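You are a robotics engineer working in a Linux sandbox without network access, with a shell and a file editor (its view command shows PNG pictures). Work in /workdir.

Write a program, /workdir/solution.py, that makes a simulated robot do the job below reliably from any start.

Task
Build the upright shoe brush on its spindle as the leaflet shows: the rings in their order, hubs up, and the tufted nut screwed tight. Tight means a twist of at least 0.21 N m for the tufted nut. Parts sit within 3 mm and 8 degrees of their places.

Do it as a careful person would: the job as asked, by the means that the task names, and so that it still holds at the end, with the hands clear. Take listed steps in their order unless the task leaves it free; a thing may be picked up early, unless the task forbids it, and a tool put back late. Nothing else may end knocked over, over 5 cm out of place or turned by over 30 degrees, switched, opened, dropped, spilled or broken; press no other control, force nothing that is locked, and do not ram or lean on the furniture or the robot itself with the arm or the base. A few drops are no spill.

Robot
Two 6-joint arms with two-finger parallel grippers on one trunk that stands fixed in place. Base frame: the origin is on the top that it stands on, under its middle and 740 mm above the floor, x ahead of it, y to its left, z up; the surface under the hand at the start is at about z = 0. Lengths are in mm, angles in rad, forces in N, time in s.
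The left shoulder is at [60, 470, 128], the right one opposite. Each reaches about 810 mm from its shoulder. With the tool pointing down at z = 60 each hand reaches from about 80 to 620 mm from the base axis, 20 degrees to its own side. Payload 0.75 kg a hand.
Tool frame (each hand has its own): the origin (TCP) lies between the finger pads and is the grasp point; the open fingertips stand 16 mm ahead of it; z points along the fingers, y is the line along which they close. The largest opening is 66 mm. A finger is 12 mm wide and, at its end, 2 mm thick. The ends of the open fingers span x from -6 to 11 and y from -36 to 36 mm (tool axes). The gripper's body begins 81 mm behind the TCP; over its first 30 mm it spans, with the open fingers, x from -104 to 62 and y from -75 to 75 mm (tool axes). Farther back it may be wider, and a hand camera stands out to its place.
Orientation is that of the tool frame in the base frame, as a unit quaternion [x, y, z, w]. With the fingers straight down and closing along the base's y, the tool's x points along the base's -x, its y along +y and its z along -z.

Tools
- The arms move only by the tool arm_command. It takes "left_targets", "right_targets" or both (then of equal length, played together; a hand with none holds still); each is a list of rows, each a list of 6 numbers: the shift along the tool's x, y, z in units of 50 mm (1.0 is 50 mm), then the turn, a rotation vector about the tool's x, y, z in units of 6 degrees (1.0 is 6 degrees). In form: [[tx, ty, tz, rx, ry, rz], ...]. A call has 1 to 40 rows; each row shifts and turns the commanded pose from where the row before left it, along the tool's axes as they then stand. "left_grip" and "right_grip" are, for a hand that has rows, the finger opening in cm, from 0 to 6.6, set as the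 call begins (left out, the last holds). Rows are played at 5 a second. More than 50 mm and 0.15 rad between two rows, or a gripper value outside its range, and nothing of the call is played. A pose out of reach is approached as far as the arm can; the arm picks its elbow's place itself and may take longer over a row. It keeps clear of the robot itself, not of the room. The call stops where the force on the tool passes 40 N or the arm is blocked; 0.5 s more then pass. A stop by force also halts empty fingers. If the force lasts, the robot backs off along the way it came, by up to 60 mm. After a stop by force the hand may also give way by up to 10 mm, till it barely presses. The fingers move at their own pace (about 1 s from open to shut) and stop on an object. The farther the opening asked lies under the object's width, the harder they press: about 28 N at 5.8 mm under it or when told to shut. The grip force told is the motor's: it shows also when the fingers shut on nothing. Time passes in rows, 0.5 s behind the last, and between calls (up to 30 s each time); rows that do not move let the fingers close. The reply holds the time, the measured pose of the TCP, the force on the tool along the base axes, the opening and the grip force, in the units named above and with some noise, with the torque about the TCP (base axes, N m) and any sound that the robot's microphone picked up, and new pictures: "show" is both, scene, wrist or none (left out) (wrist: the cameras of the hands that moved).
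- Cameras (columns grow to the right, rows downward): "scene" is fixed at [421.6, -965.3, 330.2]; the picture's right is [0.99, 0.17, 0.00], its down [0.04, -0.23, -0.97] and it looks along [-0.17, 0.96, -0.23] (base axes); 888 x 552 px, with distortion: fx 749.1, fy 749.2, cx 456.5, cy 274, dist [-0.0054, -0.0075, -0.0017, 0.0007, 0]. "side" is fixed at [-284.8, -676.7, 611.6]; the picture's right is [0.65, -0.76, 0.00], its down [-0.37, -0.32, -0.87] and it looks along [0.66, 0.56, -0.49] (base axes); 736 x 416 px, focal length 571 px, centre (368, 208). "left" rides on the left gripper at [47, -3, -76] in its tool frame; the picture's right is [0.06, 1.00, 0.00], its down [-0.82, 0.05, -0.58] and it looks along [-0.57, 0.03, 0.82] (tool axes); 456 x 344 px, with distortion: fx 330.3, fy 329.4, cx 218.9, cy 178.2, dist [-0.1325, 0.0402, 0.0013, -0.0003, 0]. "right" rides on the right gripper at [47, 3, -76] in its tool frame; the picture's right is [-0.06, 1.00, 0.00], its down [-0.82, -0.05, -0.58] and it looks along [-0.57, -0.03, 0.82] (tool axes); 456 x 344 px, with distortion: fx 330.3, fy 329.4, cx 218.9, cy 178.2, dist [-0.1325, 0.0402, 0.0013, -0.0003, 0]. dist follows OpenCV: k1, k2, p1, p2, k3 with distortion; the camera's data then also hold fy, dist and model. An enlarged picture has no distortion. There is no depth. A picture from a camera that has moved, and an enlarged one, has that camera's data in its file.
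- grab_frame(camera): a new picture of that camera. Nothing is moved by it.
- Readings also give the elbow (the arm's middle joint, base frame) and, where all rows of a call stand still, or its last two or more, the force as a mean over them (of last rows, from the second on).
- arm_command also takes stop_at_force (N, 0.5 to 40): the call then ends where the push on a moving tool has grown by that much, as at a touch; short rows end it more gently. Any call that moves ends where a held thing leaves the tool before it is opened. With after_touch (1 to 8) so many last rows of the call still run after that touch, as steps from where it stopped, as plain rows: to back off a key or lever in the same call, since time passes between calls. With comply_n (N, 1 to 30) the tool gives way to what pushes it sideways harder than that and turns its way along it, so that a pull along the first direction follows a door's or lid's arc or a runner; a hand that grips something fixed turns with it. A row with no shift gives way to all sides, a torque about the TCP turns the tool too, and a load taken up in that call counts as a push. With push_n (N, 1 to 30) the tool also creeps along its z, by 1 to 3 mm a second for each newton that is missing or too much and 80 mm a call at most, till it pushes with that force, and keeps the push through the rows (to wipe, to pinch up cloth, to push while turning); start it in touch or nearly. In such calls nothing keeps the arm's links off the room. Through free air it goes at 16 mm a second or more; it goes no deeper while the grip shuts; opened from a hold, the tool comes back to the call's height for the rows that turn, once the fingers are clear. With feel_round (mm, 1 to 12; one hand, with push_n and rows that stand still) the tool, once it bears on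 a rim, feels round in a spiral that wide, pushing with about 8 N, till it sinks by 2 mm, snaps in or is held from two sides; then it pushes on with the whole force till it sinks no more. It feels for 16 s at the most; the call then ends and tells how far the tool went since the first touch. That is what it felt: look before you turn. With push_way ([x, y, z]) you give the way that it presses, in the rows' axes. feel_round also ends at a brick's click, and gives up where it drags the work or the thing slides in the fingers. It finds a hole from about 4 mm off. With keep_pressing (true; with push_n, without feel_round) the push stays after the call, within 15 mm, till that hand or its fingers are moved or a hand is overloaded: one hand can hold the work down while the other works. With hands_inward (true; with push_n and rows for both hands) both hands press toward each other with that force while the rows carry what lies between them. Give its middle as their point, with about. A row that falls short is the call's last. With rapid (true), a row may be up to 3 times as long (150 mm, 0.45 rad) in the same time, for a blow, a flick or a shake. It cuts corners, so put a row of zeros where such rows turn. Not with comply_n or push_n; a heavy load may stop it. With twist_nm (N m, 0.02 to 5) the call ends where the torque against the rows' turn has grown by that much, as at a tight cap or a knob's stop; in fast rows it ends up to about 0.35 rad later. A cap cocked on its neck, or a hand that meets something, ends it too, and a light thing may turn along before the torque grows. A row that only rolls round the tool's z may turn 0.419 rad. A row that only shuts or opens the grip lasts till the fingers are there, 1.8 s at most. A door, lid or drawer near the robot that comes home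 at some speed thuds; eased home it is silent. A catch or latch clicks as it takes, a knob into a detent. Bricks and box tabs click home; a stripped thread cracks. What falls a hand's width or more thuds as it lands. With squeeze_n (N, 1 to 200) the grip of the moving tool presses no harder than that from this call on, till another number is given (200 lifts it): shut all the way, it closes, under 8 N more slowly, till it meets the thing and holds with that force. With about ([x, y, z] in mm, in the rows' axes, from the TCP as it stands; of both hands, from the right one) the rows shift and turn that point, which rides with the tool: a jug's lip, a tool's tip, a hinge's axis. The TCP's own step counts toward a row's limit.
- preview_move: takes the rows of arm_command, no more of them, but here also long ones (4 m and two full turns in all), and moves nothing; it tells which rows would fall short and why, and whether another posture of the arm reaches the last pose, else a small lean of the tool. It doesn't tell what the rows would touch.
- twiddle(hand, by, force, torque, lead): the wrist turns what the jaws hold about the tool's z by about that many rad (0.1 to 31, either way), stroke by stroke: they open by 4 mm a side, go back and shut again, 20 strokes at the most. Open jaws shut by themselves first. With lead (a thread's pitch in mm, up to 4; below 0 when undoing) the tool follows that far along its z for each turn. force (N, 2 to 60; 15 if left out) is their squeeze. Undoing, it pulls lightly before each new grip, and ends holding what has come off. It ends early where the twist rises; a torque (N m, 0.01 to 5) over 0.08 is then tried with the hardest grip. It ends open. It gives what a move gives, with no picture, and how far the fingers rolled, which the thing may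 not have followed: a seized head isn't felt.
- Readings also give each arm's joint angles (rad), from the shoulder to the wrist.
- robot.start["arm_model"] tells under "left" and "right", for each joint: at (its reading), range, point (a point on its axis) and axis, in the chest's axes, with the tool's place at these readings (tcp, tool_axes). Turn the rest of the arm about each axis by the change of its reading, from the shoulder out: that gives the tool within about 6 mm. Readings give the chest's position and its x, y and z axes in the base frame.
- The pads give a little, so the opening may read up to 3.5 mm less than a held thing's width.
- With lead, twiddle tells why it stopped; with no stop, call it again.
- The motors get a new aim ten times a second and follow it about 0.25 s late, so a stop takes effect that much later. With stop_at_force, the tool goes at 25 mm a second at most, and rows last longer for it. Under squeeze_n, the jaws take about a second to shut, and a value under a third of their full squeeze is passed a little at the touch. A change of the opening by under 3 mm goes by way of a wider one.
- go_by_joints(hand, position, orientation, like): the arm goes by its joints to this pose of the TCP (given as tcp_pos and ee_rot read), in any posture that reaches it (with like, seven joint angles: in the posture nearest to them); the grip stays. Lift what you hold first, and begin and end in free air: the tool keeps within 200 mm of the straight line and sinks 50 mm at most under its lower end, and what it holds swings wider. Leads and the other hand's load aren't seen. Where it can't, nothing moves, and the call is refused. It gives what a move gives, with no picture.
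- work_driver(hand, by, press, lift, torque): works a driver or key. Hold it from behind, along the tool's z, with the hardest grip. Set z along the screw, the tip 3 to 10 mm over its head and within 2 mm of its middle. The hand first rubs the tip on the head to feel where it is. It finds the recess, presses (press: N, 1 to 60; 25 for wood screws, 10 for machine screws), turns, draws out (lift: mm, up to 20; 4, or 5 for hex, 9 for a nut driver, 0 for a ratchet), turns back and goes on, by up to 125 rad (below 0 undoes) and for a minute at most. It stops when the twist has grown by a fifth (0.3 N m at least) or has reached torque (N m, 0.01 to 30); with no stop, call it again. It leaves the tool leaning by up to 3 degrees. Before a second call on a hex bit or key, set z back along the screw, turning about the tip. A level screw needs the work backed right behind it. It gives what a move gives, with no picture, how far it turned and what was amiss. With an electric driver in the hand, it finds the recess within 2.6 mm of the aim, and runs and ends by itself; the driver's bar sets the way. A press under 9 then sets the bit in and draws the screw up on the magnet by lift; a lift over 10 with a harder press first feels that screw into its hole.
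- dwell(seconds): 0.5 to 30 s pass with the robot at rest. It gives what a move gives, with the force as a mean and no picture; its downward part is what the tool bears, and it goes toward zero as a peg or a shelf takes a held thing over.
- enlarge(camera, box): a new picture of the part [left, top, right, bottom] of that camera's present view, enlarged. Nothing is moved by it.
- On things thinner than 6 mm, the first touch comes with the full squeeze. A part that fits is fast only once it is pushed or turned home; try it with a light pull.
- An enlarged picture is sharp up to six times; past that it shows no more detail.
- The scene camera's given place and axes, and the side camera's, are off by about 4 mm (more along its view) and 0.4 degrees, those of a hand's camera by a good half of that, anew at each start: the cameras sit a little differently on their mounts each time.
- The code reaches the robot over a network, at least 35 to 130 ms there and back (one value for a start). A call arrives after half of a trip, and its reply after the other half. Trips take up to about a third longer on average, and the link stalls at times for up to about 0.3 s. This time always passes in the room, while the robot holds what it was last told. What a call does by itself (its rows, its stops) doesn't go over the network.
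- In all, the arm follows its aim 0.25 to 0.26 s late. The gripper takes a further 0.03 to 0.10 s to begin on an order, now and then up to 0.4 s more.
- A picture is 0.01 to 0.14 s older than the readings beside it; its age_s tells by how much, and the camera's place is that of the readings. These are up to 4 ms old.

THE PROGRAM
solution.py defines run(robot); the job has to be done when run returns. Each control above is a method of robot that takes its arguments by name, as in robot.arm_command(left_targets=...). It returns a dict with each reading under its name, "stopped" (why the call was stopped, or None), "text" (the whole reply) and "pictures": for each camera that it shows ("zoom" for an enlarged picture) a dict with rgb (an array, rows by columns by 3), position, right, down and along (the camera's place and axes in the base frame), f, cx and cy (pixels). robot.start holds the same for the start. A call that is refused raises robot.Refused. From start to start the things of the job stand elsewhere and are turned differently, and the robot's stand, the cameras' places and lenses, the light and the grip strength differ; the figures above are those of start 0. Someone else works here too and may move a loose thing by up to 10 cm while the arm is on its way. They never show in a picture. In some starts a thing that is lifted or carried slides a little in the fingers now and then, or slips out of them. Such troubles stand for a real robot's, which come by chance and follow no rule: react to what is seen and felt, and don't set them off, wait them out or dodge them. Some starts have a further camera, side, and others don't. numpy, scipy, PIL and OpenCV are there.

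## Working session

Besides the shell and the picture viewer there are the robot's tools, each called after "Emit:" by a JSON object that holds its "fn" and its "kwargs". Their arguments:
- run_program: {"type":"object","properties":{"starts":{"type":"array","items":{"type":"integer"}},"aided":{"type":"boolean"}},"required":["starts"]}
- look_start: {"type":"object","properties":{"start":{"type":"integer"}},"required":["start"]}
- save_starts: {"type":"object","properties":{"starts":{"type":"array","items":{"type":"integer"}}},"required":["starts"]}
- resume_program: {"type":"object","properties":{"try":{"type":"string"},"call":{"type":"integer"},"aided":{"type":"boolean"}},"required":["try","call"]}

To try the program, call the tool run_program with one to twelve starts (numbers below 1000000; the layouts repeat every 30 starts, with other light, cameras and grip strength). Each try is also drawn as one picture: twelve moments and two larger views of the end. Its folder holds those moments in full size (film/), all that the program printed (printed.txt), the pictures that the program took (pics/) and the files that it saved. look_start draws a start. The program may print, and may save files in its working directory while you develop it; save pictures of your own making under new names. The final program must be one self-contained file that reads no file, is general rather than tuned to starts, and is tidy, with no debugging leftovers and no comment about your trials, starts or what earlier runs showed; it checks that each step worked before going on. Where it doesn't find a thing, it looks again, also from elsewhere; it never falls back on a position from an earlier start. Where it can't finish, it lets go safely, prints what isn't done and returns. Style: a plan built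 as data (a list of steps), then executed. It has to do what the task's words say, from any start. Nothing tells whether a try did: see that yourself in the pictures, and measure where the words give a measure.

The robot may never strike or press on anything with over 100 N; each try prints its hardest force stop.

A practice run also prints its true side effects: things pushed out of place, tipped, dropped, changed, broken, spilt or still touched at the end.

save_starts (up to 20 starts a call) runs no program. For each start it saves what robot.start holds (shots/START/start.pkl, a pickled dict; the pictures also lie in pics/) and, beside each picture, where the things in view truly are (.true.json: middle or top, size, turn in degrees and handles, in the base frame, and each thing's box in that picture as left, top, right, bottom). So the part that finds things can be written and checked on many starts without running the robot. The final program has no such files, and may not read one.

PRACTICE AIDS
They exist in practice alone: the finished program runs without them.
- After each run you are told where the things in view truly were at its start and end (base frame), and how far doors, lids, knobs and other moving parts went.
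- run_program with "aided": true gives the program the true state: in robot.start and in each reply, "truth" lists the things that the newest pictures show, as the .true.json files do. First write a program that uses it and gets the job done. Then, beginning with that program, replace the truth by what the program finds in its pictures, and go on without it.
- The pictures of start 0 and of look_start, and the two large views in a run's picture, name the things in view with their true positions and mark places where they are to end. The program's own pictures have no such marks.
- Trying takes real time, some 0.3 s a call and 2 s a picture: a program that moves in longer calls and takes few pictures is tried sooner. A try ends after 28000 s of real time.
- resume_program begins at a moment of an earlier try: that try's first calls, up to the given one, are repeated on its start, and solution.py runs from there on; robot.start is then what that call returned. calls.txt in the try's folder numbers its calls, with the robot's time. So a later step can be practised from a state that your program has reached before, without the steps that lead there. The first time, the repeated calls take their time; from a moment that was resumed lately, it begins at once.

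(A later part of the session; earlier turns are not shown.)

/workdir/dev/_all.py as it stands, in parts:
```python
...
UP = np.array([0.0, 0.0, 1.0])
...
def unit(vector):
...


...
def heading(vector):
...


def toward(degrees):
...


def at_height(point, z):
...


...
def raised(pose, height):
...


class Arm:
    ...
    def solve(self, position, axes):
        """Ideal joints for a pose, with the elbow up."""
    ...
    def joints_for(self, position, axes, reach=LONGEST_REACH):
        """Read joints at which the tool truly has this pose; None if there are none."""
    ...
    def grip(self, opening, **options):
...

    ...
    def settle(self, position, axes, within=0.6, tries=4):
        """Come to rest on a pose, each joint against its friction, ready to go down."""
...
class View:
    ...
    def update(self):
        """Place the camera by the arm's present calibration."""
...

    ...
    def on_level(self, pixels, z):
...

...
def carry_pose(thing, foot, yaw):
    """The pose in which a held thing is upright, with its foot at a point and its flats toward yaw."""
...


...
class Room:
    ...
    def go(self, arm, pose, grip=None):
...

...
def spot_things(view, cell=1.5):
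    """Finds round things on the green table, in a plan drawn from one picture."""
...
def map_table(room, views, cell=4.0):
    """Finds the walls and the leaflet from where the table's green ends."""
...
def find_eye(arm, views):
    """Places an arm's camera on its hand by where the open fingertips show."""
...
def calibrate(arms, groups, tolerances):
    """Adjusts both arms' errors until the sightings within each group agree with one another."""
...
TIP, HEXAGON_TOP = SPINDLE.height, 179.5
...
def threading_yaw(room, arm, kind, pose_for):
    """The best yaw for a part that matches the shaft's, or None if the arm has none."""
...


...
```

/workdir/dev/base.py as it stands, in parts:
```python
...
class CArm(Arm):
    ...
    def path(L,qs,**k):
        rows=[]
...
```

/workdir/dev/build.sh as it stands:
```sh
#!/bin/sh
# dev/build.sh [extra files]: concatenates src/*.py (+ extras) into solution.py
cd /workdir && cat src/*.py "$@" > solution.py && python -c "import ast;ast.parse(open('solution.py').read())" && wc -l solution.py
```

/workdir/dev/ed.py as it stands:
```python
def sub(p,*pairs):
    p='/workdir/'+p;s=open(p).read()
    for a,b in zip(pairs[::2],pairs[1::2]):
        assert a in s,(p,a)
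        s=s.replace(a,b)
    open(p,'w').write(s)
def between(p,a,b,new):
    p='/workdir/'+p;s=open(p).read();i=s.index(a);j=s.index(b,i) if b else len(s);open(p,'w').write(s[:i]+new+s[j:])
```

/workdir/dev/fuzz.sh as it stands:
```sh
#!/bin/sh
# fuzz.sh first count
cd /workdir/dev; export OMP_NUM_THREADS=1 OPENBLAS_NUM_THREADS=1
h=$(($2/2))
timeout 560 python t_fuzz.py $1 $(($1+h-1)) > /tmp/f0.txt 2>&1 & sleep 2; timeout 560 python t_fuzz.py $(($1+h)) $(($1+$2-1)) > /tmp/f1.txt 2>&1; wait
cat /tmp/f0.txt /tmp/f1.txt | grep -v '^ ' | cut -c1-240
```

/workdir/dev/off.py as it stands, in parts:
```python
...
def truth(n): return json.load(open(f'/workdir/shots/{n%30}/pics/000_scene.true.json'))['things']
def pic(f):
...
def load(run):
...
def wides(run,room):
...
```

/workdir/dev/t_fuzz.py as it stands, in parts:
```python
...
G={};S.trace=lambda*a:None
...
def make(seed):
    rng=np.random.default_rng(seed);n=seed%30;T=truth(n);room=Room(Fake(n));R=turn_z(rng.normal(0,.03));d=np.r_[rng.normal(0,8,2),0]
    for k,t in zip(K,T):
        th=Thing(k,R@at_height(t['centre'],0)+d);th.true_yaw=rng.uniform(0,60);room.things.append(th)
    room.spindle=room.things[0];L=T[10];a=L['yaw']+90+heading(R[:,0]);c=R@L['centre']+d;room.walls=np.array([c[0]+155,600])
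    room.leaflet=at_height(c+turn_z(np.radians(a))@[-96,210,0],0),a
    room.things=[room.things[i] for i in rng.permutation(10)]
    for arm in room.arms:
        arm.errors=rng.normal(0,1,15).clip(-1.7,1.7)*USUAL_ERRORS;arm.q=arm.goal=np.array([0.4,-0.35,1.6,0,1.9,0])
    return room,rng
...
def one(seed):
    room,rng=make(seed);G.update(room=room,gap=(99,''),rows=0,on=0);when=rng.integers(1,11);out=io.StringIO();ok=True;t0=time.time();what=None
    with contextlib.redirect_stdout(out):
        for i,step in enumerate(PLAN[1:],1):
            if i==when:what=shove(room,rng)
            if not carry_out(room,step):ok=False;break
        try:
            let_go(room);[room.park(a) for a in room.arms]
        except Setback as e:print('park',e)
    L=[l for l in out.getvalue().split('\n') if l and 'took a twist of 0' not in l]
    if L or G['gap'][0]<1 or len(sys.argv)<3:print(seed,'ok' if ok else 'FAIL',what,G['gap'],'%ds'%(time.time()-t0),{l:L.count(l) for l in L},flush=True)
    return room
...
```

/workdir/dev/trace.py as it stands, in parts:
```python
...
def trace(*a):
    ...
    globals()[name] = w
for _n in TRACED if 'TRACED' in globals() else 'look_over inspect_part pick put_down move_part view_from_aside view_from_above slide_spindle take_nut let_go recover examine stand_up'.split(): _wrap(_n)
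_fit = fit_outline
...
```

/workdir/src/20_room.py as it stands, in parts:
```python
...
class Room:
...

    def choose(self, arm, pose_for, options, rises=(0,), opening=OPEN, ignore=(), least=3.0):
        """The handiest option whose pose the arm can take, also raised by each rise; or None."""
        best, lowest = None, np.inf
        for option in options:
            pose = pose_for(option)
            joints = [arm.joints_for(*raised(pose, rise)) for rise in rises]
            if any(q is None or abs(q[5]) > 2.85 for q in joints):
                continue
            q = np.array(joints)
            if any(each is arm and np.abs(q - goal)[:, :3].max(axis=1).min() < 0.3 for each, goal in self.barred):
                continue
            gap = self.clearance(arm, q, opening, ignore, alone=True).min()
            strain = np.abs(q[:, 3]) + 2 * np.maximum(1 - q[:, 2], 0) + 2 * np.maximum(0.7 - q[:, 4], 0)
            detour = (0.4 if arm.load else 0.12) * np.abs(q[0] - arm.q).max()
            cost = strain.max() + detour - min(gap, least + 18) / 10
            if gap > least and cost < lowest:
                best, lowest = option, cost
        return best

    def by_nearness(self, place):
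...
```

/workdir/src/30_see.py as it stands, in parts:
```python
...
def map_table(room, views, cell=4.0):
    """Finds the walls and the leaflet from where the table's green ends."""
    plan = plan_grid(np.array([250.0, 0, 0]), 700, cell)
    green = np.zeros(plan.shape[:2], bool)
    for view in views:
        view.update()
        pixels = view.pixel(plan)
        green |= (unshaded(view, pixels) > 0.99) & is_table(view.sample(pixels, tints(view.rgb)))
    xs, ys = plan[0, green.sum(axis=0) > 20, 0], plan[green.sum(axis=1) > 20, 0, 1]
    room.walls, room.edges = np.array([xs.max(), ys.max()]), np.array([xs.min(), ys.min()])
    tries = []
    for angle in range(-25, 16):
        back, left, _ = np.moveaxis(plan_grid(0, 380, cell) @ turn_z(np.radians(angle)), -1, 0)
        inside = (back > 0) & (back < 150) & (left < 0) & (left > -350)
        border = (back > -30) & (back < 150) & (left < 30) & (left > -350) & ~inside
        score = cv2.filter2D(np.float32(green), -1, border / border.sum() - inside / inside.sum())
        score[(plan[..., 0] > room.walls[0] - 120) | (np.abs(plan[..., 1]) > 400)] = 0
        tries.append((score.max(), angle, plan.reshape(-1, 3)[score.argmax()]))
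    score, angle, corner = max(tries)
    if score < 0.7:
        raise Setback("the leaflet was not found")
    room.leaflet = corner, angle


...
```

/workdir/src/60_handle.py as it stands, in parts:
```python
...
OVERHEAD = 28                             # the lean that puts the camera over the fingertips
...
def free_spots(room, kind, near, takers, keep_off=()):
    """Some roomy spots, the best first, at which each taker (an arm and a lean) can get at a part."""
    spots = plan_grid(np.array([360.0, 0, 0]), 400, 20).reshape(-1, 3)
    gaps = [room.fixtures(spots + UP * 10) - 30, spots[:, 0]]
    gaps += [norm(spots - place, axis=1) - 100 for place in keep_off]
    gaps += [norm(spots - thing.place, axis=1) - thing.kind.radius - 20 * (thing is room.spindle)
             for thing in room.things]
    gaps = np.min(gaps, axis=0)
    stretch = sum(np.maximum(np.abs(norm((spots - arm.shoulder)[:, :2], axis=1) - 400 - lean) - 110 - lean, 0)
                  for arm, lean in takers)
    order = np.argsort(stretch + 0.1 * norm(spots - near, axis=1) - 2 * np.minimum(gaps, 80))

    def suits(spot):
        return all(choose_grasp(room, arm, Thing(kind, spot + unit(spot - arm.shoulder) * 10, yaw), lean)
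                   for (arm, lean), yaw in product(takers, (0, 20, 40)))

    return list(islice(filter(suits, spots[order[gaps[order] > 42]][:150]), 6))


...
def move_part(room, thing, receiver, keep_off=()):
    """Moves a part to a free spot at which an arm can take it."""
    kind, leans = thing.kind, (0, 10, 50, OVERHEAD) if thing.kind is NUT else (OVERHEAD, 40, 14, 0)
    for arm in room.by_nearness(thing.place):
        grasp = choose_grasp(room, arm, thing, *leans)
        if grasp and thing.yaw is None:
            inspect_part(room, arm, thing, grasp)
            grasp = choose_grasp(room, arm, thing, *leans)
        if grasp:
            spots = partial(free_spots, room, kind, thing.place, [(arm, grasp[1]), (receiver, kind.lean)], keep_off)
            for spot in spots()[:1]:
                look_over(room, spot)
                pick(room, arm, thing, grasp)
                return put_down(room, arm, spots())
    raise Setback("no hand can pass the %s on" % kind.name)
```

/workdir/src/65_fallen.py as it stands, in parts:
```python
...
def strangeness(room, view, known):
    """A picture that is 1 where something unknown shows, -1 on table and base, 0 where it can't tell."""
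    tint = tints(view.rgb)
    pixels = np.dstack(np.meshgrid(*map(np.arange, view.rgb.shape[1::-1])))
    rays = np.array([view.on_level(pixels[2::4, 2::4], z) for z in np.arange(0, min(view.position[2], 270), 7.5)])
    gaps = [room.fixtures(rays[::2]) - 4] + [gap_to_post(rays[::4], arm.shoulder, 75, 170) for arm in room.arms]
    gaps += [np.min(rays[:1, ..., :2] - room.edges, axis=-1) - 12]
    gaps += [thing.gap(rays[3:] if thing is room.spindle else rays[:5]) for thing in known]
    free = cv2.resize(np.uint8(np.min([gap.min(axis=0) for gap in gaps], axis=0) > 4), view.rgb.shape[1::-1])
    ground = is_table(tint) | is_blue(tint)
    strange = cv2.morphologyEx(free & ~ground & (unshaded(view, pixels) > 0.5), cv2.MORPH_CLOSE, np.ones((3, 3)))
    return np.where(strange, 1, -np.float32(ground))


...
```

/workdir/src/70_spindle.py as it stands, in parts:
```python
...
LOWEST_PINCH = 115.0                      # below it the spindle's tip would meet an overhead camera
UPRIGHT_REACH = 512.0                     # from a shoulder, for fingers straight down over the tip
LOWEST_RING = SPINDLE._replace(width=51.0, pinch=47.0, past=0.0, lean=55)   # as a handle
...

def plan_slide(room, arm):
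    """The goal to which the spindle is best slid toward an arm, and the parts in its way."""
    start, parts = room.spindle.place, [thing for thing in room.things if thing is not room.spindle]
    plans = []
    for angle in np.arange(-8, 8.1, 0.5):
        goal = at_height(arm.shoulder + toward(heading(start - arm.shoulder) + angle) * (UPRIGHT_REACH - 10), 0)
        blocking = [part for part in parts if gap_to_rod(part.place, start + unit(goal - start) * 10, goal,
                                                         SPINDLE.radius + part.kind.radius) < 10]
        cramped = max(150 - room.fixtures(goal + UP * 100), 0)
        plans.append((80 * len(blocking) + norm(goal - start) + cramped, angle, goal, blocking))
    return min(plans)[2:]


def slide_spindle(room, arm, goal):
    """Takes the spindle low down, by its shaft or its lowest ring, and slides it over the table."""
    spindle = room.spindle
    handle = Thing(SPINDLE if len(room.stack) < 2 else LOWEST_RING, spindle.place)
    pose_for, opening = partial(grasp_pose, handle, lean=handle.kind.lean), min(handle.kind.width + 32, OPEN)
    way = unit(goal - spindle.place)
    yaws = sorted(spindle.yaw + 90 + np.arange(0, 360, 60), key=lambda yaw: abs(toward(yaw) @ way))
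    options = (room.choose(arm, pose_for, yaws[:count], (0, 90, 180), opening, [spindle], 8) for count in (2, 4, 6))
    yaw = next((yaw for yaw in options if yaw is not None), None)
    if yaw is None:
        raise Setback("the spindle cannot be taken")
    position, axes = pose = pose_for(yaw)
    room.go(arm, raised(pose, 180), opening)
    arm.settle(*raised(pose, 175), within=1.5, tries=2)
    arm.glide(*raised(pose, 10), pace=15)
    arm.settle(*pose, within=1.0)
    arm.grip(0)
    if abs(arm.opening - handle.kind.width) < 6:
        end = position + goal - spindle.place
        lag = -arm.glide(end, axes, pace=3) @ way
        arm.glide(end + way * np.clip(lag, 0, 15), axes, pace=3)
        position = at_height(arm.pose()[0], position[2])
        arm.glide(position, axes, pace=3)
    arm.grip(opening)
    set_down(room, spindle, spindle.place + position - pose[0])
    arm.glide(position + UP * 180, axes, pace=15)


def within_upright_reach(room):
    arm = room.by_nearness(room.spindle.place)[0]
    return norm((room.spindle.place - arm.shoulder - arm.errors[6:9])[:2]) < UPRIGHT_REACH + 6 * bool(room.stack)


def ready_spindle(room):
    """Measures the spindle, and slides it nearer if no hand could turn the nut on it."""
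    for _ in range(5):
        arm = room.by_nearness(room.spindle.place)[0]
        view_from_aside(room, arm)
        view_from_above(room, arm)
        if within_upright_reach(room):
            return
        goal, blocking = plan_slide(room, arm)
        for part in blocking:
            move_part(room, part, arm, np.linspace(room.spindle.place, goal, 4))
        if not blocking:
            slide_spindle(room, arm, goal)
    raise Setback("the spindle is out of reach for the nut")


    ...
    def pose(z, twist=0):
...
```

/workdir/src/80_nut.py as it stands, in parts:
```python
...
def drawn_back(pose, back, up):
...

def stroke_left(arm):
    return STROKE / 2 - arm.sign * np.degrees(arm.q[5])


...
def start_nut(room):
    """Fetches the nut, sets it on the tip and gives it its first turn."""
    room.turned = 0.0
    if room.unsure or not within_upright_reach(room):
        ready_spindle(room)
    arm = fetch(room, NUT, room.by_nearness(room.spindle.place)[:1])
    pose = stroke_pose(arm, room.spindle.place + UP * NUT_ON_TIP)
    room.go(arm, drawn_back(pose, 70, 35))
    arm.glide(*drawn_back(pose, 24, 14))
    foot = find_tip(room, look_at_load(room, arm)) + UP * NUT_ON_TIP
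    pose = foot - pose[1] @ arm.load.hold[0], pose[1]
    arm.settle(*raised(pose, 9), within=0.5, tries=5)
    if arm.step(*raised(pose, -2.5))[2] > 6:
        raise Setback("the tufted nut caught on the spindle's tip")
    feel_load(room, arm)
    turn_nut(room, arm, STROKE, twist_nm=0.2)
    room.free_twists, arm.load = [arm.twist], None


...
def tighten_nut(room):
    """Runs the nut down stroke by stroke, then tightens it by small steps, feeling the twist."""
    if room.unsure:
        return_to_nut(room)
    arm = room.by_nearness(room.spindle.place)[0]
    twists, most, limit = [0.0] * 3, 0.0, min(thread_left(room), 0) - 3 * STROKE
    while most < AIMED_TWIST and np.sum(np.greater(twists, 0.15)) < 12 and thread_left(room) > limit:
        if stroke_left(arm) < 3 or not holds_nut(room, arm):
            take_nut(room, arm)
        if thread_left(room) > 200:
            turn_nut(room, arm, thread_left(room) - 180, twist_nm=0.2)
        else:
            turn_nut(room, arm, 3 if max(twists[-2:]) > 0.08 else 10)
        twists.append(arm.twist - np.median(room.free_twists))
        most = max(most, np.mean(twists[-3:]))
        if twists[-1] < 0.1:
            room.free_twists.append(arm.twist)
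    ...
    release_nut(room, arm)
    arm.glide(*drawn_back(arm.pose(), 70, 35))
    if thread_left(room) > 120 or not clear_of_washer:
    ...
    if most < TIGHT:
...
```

```bash
cd /workdir/dev; python - <<'E'
from off import *
print([(n,int(min(norm((np.array(truth(n)[0]['centre'])-[60,s*470,0])[:2]) for s in(1,-1)))) for n in range(30)])
print(truth(8)[0]['centre'])
E
ls ../shots/8/pics/*.png
```

```text
[(0, 527), (1, 433), (2, 500), (3, 475), (4, 486), (5, 386), (6, 558), (7, 584), (8, 198), (9, 480), (10, 541), (11, 508), (12, 508), (13, 466), (14, 530), (15, 500), (16, 488), (17, 510), (18, 535), (19, 566), (20, 429), (21, 454), (22, 496), (23, 484), (24, 569), (25, 482), (26, 452), (27, 314), (28, 425), (29, 512)]
[109.0, 278.0, 100.0]
../shots/8/pics/000_left.png
../shots/8/pics/000_right.png
../shots/8/pics/000_scene.png
../shots/8/pics/000_side.png
```

View /workdir/shots/8/pics/000_scene.png

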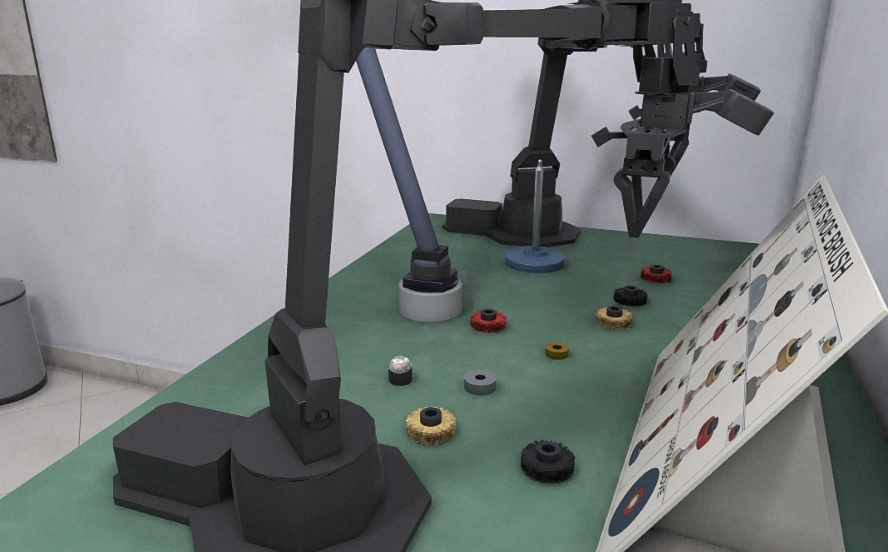

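```bash
cd /workdir; ls -d runs/*start8 runs/026*; cd dev; python - <<'E'
from off import *
run='/workdir/runs/019_start8'
room=load(run);V=wides(run,room)
print(len(V),[v.position.round() for v in V[:6]])
ims=[v.rgb[:,:,::-1] for v in V[:6]]
cv2.imwrite('/workdir/view/a.png',np.vstack([np.hstack(ims[:3]),np.hstack(ims[3:])]))
a=cv2.imread('/workdir/view/a.png');s=cv2.imread('/workdir/shots/8/pics/000_side.png');s2=cv2.imread('/workdir/shots/0/pics/000_side.png')
s=np.hstack([s,s2]);s=cv2.resize(s,(a.shape[1],s.shape[0]*a.shape[1]//s.shape[1]));cv2.imwrite('/workdir/view/a.png',np.vstack([a,s]))
E
```

```text
runs/019_start8
runs/024_start8
runs/026_start10
runs/026_start14
runs/026_start15
runs/026_start16
runs/026_start17
runs/026_start18
runs/026_start19
runs/026_start9
12 [array([343., 312., 406.]), array([221., 313., 408.]), array([258., 234., 405.]), array([214.,  96., 405.]), array([254., 337., 407.]), array([213., 378., 408.])]
```

View /workdir/view/a.png

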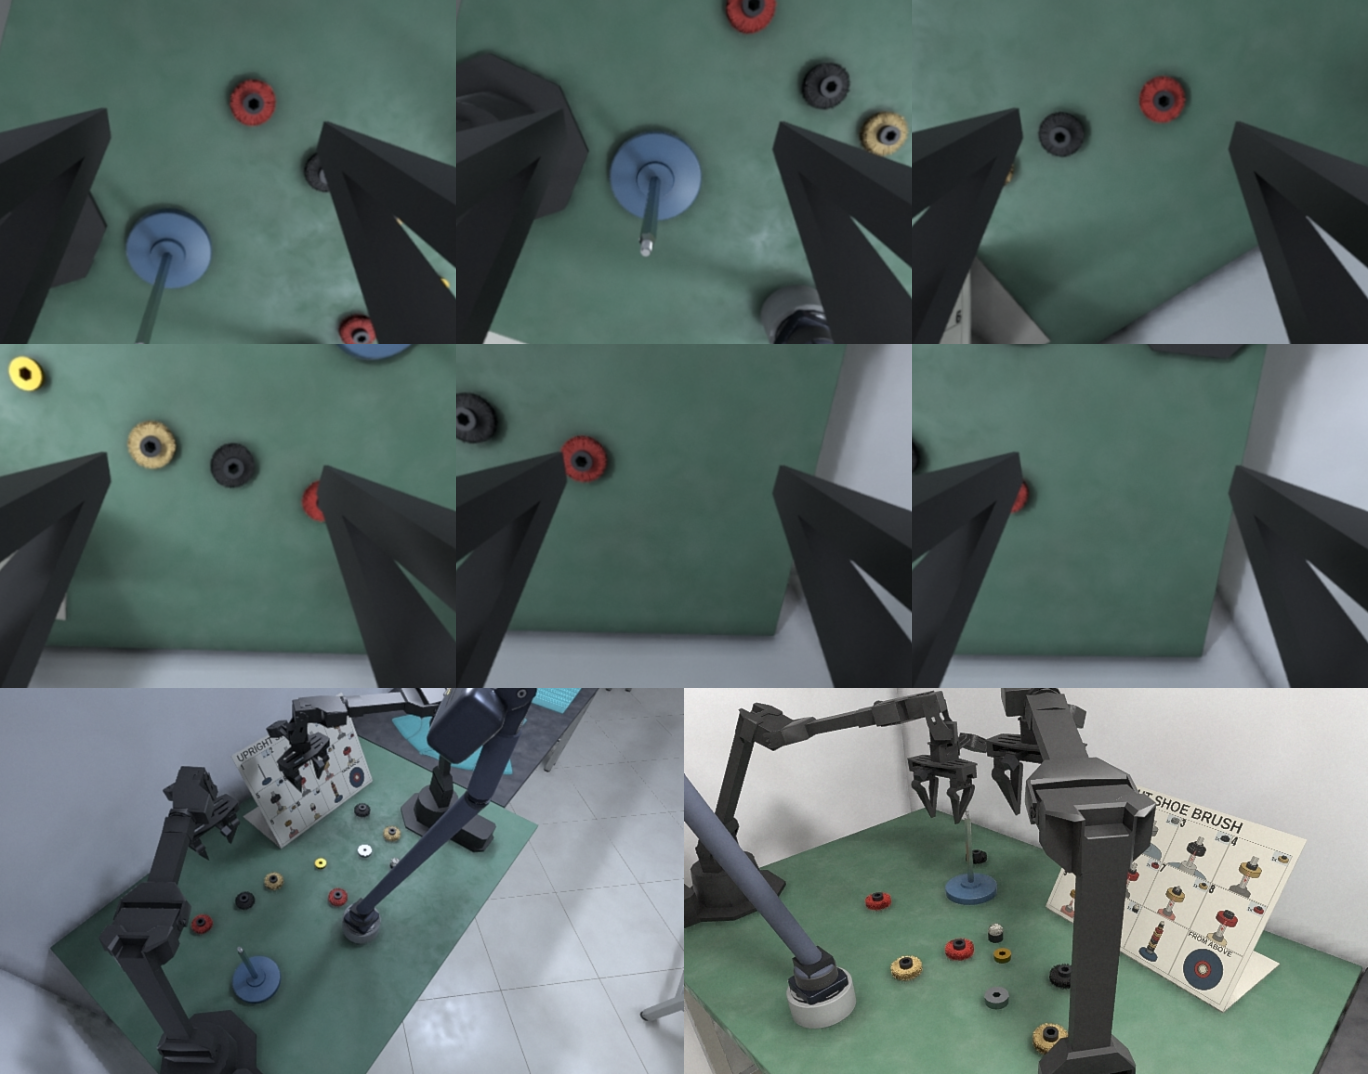

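```bash
cd /workdir/dev; python - <<'E'
from off import *
run='/workdir/runs/024_start8'
room=load(run);V=wides(run,room)[:12]
for a in room.arms: find_eye(a,[v for v in V if v.arm is a])
S_=[s for v in V for s in spot_things(v)]
calibrate(room.arms,[[s for s in S_ if s.kind is k] for k in set(K)],[60,50,40,30,20,12,8,4,2,1,0]);map_table(room,V);print(room.walls,room.edges)
r2=load('/workdir/runs/019_start8')
for a,b in zip(r2.arms,room.arms):a.errors,a.eye=b.errors,b.eye
v=wides('/workdir/runs/019_start8',r2)[5]
def line(p,d): n=np.array([-d[1],d[0]]);return n/norm(n),n@p[:2]/norm(n)
L=[line(v.position,v.on_level(np.array(px,float),0)-v.position) for px in[(310,253),(378,336)]]
print(v.on_level(np.array([291,313.]),0))
s=pic('/workdir/shots/8/pics/000_scene.png');d=s['along']+s['right']*(818-s['cx'])/s['f']+s['down']*(100-s['cy'])/s['f'];l=line(s['position'],d)
for m in L: print(np.linalg.solve([m[0],l[0]],[m[1],l[1]]))
E
tail -5 ../runs/024_start8/printed.txt
```

```text
[594. 560.] [-214. -636.]
[589.09 566.92   0.  ]
[599.05 667.82]
[605.44 705.11]
    ~~~~~~~~~^^^^^^
  File "solution.py", line 1310, in start_nut
    arm = fetch(room, NUT, room.by_nearness(room.spindle.place)[:1], 0)
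TypeError: fetch() takes 3 positional arguments but 4 were given
```

```bash
cd /workdir; python - <<'E'
import sys; sys.path.insert(0,'dev')
from ed import *
sub('src/20_room.py','''ignore=(), least=3.0):
        """The handiest option whose pose the arm can take, also raised by each rise; or None."""''','''ignore=(), least=3.0, shifts=(0,)):
        """The handiest option whose pose the arm can take, with each rise and shift; or None."""''',
'''            pose = pose_for(option)
            joints = [arm.joints_for(*raised(pose, rise)) for rise in rises]
''','''            position, axes = pose_for(option)
            joints = [arm.joints_for(position + shift + UP * rise, axes) for shift, rise in product(shifts, rises)]
''')
sub('src/70_spindle.py','UPRIGHT_REACH = 512.0                     # from','NEAREST, FARTHEST = 250.0, 512.0          # from',
'''    plans = []
    for angle in np.arange(-8, 8.1, 0.5):
        goal = at_height(arm.shoulder + toward(heading(start - arm.shoulder) + angle) * (UPRIGHT_REACH - 10), 0)
''','''    distance, plans = np.clip(span(arm, start), NEAREST + 15, FARTHEST - 10), []
    for angle in np.degrees(np.arange(-70, 71, 5) / distance):
        goal = at_height(arm.shoulder + arm.errors[6:9] + toward(heading(start - arm.shoulder) + angle) * distance, 0)
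''','''def plan_slide(room, arm):
    """The goal to which the spindle is best slid toward an arm, and the parts in its way."""''','''def span(arm, point):
    return norm((point - arm.shoulder - arm.errors[6:9])[:2])


def plan_slide(room, arm):
    """The goal to which the spindle is best slid for an arm, and the parts in its way."""''',
'''    options = (room.choose(arm, pose_for, yaws[:count], (0, 90, 180), opening, [spindle], 8) for count in (2, 4, 6))
''','''    options = (room.choose(arm, pose_for, yaws[:count], (0, 90, 180), opening, [spindle], 6, shifts)
               for count in (2, 4, 6))
''','''    way = unit(goal - spindle.place)
''','''    way, shifts = unit(goal - spindle.place), np.linspace(0, goal - spindle.place, 4)
''','''    arm = room.by_nearness(room.spindle.place)[0]
    return norm((room.spindle.place - arm.shoulder - arm.errors[6:9])[:2]) < UPRIGHT_REACH + 6 * bool(room.stack)
''','''    leeway = 6 if room.stack else 0
    return NEAREST - leeway < span(room.by_nearness(room.spindle.place)[0], room.spindle.place) < FARTHEST + leeway
''','and slides it nearer if no hand could turn the nut on it.','and slides it if no hand could turn the nut on it where it stands.')
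sub('src/80_nut.py','''def stroke_left(arm):''','''def clear_pose(arm, pose):
    """A pose over one at the nut, which an outstretched arm can take only by drawing back."""
    return drawn_back(pose, 70 if span(arm, pose[0]) > 380 else 0, 35)


def stroke_left(arm):''','drawn_back(pose, 70, 35))','clear_pose(arm, pose))','drawn_back(arm.pose(), 70, 35)','clear_pose(arm, arm.pose())')
sub('dev/t_fuzz.py','155,600]','155,555]')
E
dev/fuzz.sh 0 300
```

```text
8 ok tufted nut->-48,-240@8 (-12.9, 'start_nut:8', 'fixture', 'ball32', [43, 526, 429]) 3s {}
31 ok spindle->268,162@0 (15.8, 'pick:16', 'fixture', 'ball22', [75, -11, 44]) 7s {'put on the soft ring: the left arm has no free way': 1}
38 ok spindle->126,293@5 (-13.9, 'start_nut:8', 'fixture', 'ball32', [46, 527, 430]) 6s {}
68 FAIL spindle->77,282@1 (12.4, 'travel:13', 'fixture', 'ball24', [30, 501, 426]) 20s {'put on the stiff ring: the spindle cannot be taken': 1, 'put on the stiff ring: the left arm has no free way': 2, 'put on the stiff ring: the left hand
80 ok spindle->334,202@0 (-0.3, 'pick:16', 'fixture', 'ball20', [123, 376, 8]) 4s {}
110 ok tufted nut->136,-147@8 (-1.4, 'pick:16', 'fixture', 'ball20', [140, 391, 17]) 2s {}
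121 ok spindle->230,142@1 (9.6, 'travel:13', 'fixture', 'ball21', [69, -7, 53]) 6s {'put on the soft ring: the left arm has no free way': 1}
124 FAIL spindle->332,121@0 (20.4, 'put_down:10', 'fixture', 'ball12', [80, -54, 104]) 13s {'put on the drive collar: the drive collar cannot be brought to the spindle': 8}
128 ok tufted nut->-2,-265@2 (-11.1, 'start_nut:8', 'fixture', 'ball32', [43, 524, 433]) 3s {}
139 ok tufted nut->153,64@0 (-0.9, 'pick:16', 'fixture', 'ball23', [145, -395, 17]) 2s {}
151 ok tufted nut->195,-364@8 (9.1, 'pick:16', 'fixture', 'ball22', [63, -29, 53]) 11s {'put on the soft ring: the left arm has no free way': 1}
153 ok tufted nut->17,306@7 (14.1, 'start_nut:8', 'spindle', 'ball19', [226, -25, 218]) 7s {'start the tufted nut: the left arm has no free way': 1}
158 ok spindle->102,272@3 (-11.1, 'start_nut:8', 'fixture', 'ball32', [39, 524, 425]) 6s {}
181 ok clamp washer->118,244@7 (8.0, 'pick:16', 'fixture', 'ball21', [63, -27, 44]) 8s {'put on the soft ring: the left arm has no free way': 1}
188 ok stiff ring->169,-372@1 (-16.9, 'start_nut:8', 'fixture', 'ball32', [41, 530, 431]) 4s {}
211 ok spindle->197,140@8 (13.6, 'go:5', 'arm', 'ball13', [141, -410, 145]) 8s {'put on the soft ring: the left arm has no free way': 1}
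218 ok spindle->131,242@0 (-10.8, 'start_nut:8', 'fixture', 'ball32', [46, 524, 430]) 4s {}
241 ok spindle->213,101@8 (3.5, 'pick:16', 'spindle', 'ball28', [250, 59, 232]) 10s {'put on the soft ring: the left arm has no free way': 2}
248 ok spindle->109,249@4 (-13.0, 'start_nut:8', 'fixture', 'ball32', [39, 526, 432]) 3s {}
261 FAIL fibre ring->296,-282@0 (14.8, 'pick:16', 'fixture', 'ball12', [506, -81, 111]) 9s {'put on the soft ring: the soft ring cannot be brought to the spindle': 8}
267 FAIL clamp washer->602,160@6 (27.3, 'travel:13', 'fixture', 'ball24', [12, 486, 433]) 1s {'put on the clamp washer: no hand can pass the clamp washer on': 8}
278 ok spindle->154,252@5 (-8.8, 'start_nut:8', 'fixture', 'ball32', [41, 522, 427]) 6s {}
```

```bash
cd /workdir/dev; cat > t_fz1.py <<'E'
from t_fuzz import *
def w(name):
    fn=getattr(S,name)
    def f(*a,**k):
        r=fn(*a,**k)
        if len(LOG)<int(sys.argv[2]) and sys._getframe(1).f_code.co_name!='<genexpr>' and len(G['room'].stack)>=int(sys.argv[3]):
            LOG.append('%s %s -> %s'%(name,[(x.kind.name,x.place.round().tolist(),x.yaw and int(x.yaw)) if isinstance(x,Thing) else x.side if isinstance(x,Arm) else np.round(x).tolist() for x in a[1:]],r))
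        return r
    setattr(S,name,f)
LOG=[]
for n in('choose_grasp','put_down','slide_spindle'):w(n)
room=one(int(sys.argv[1]));print(*LOG,sep='\n');print(room.walls,room.leaflet,[(t.kind.name[:5],t.place[:2].round().tolist()) for t in room.things],[np.degrees(a.errors[:6]) for a in room.arms])
E
export OMP_NUM_THREADS=1; python t_fz1.py 124 9 0 | cut -c1-420;  python t_fz1.py 267 4 7| cut -c1-420
```

```text
124 FAIL spindle->332,121@0 (20.4, 'put_down:10', 'fixture', 'ball12', [80, -54, 104]) 12s {'put on the drive collar: the drive collar cannot be brought to the spindle': 8}
choose_grasp ['left', ('drive collar', [210.0, -277.0, 0.0], None), 42] -> None
choose_grasp ['right', ('drive collar', [210.0, -277.0, 0.0], None), 28, 40, 14, 0] -> (240, 28)
choose_grasp ['right', ('drive collar', [210.0, -277.0, 0.0], 39), 28, 40, 14, 0] -> (np.float64(249.33304855746655), 28)
put_down ['right', [[120.0, -120.0, 0.0], [160.0, -100.0, 0.0], [140.0, -100.0, 0.0], [160.0, -80.0, 0.0], [160.0, -120.0, 0.0], [140.0, -80.0, 0.0]]] -> None
choose_grasp ['left', ('drive collar', [120.0, -120.0, 0.0], 45), 42] -> None
choose_grasp ['right', ('drive collar', [120.0, -120.0, 0.0], 45), 28, 40, 14, 0] -> (np.int64(255), 28)
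put_down ['right', [[120.0, -120.0, 0.0], [140.0, -100.0, 0.0], [160.0, -100.0, 0.0], [160.0, -80.0, 0.0], [140.0, -80.0, 0.0], [160.0, -120.0, 0.0]]] -> None
choose_grasp ['left', ('drive collar', [120.0, -120.0, 0.0], 45), 42] -> None
choose_grasp ['right', ('drive collar', [120.0, -120.0, 0.0], 45), 28, 40, 14, 0] -> (np.int64(255), 28)
[687.47 555.  ] (array([472.51,   0.25,   0.  ]), np.float64(-9.516734732746844)) [('tufte', [412.0, 66.0]), ('soft ', [139.0, 31.0]), ('stiff', [149.0, 286.0]), ('fibre', [274.0, 248.0]), ('spind', [332.0, 121.0]), ('stiff', [275.0, -87.0]), ('fibre', [300.0, -248.0]), ('soft ', [446.0, 303.0]), ('clamp', [343.0, 208.0]), ('drive', [120.0, -120.0])] [array([ 0.38,  0.76,  0.  , -1.45,  0.45,  0.79]), array([-0.89,  
267 FAIL clamp washer->602,160@6 (27.3, 'travel:13', 'fixture', 'ball24', [12, 486, 433]) 1s {'put on the clamp washer: no hand can pass the clamp washer on': 8}
choose_grasp ['right', ('clamp washer', [602.0, 160.0, 0.0], None), 28] -> None
choose_grasp ['left', ('clamp washer', [602.0, 160.0, 0.0], None), 28, 40, 14, 0] -> (345, 28)
choose_grasp ['left', ('clamp washer', [602.0, 160.0, 0.0], 5), 28, 40, 14, 0] -> None
choose_grasp ['right', ('clamp washer', [602.0, 160.0, 0.0], 5), 28, 40, 14, 0] -> None
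[676.19 555.  ] (array([449.49,  65.59,   0.  ]), np.float64(-6.47611837878264)) [('tufte', [334.0, 325.0]), ('clamp', [602.0, 160.0]), ('spind', [87.0, -143.0])] [array([-0.62,  0.34, -0.72, -1.7 , -0.79, -2.04]), array([0.67, 0.15, 0.66, 4.76, 0.45, 3.95])]
```

```bash
cd /workdir; python - <<'E'
import sys; sys.path.insert(0,'dev')
from ed import *
sub('src/60_handle.py','- 30, spots[:, 0]]','- 30, spots[:, 0], norm((spots - near)[:, :2], axis=1)]','else (OVERHEAD, 40, 14, 0)','else (OVERHEAD, 42, 14, 0, -30)')
sub('src/30_see.py','''    room.walls, room.edges = np.array([xs.max(), ys.max()]), np.array([xs.min(), ys.min()])
''','''    room.walls = np.array([xs.max(), ys.max() + 30])   # on the left there is a gap behind the table
    room.edges = np.array([xs.min(), ys.min()])
''')
sub('src/65_fallen.py','''    gaps += [np.min(rays[:1, ..., :2] - room.edges, axis=-1) - 12]
''','''    gaps += [np.min(rays[:1, ..., :2] - room.edges, axis=-1) - 12, room.walls[1] - 40 - rays[:1, ..., 1]]
''')
sub('dev/t_fuzz.py','155,555]','155,585]',"G['gap'][0]<1 or","G['gap'][0]<-2 or")
E
cd dev; export OMP_NUM_THREADS=1; for s in 68 124 261 267; do python t_fuzz.py $s | cut -c1-400; done; ./fuzz.sh 300 300 | grep -v "ok .*soft ring: the left arm has no free way': [12]}"
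```

```text
68 ok spindle->77,282@1 (12.6, 'travel:13', 'fixture', 'ball17', [52, -83, 96]) 3s {}
124 ok spindle->332,121@0 (8.8, 'pick:16', 'spindle', 'ball28', [349, 138, 247]) 3s {}
261 ok fibre ring->296,-282@0 (14.1, 'start_nut:8', 'spindle', 'ball21', [283, -98, 219]) 2s {}
267 ok clamp washer->602,160@6 (19.9, 'go:5', 'fixture', 'ball0', [517, 85, 148]) 2s {}
320 ok spindle->433,178@0 (-8.8, 'pick:16', 'fixture', 'ball20', [137, 398, 17]) 1s {}
380 ok spindle->467,205@1 (-8.9, 'pick:16', 'fixture', 'ball20', [129, 391, 17]) 1s {}
460 FAIL clamp washer->554,-65@5 (7.1, 'travel:13', 'fixture', 'ball3', [499, -85, 113]) 2s {'put on the clamp washer: no hand can pass the clamp washer on': 8}
470 ok soft ring->227,30@3 (-17.8, 'pick:16', 'fixture', 'ball20', [112, 389, 8]) 2s {}
500 ok spindle->387,255@0 (-2.1, 'pick:16', 'fixture', 'ball20', [129, 382, 8]) 1s {}
```

```bash
cd /workdir; cat > dev/x_inject.py <<'E'

# experiment: drops near the spindle, and a forced slide with rings on
_I = {}
_ld, _po = let_down, within_upright_reach
def _plan(room):
    if not _I:
        rng = np.random.default_rng(int(abs(room.spindle.place[0] * 10)))
        _I.update(drops=dict(zip(rng.choice(8, 2, replace=False).tolist(), rng.choice(OFFSETS, 2, replace=False))), slide=int(rng.integers(1, 9)), rng=rng)
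        trace('INJECT', str(_I))
OFFSETS = [2.0, 18.0, 30.0, 45.0]
def let_down(room, arm):
    _plan(room)
    off = _I['drops'].pop(len(room.stack), None)
    if off is not None:
        thing = arm.load
        yaw = threading_yaw(room, arm, thing.kind, partial(carry_pose, thing))
        pose = carry_pose(thing, room.spindle.place + UP * (TIP + 22) + toward(heading(arm.shoulder - room.spindle.place) + _I['rng'].uniform(-80, 80)) * off, yaw)
        room.go(arm, raised(pose, 10)); arm.settle(*pose, within=1.2, tries=2)
        arm.grip(thing.kind.width + 8); arm.grip(0); trace('UPSET', thing.kind, off)
    _ld(room, arm)
def within_upright_reach(room):
    global FARTHEST
    if _I and _I['slide'] == len(room.stack):
        _I['slide'] = -1; FARTHEST = max(span(room.by_nearness(room.spindle.place)[0], room.spindle.place) - 35, NEAREST + 40); trace('UPSET slide', FARTHEST)
    return _po(room)
E
sed -i "s/let_go recover examine stand_up'/let_go recover examine stand_up let_down'/" dev/trace.py; dev/build.sh dev/trace.py dev/x_inject.py; python dev/lint.py
```

```text
1842 solution.py
```

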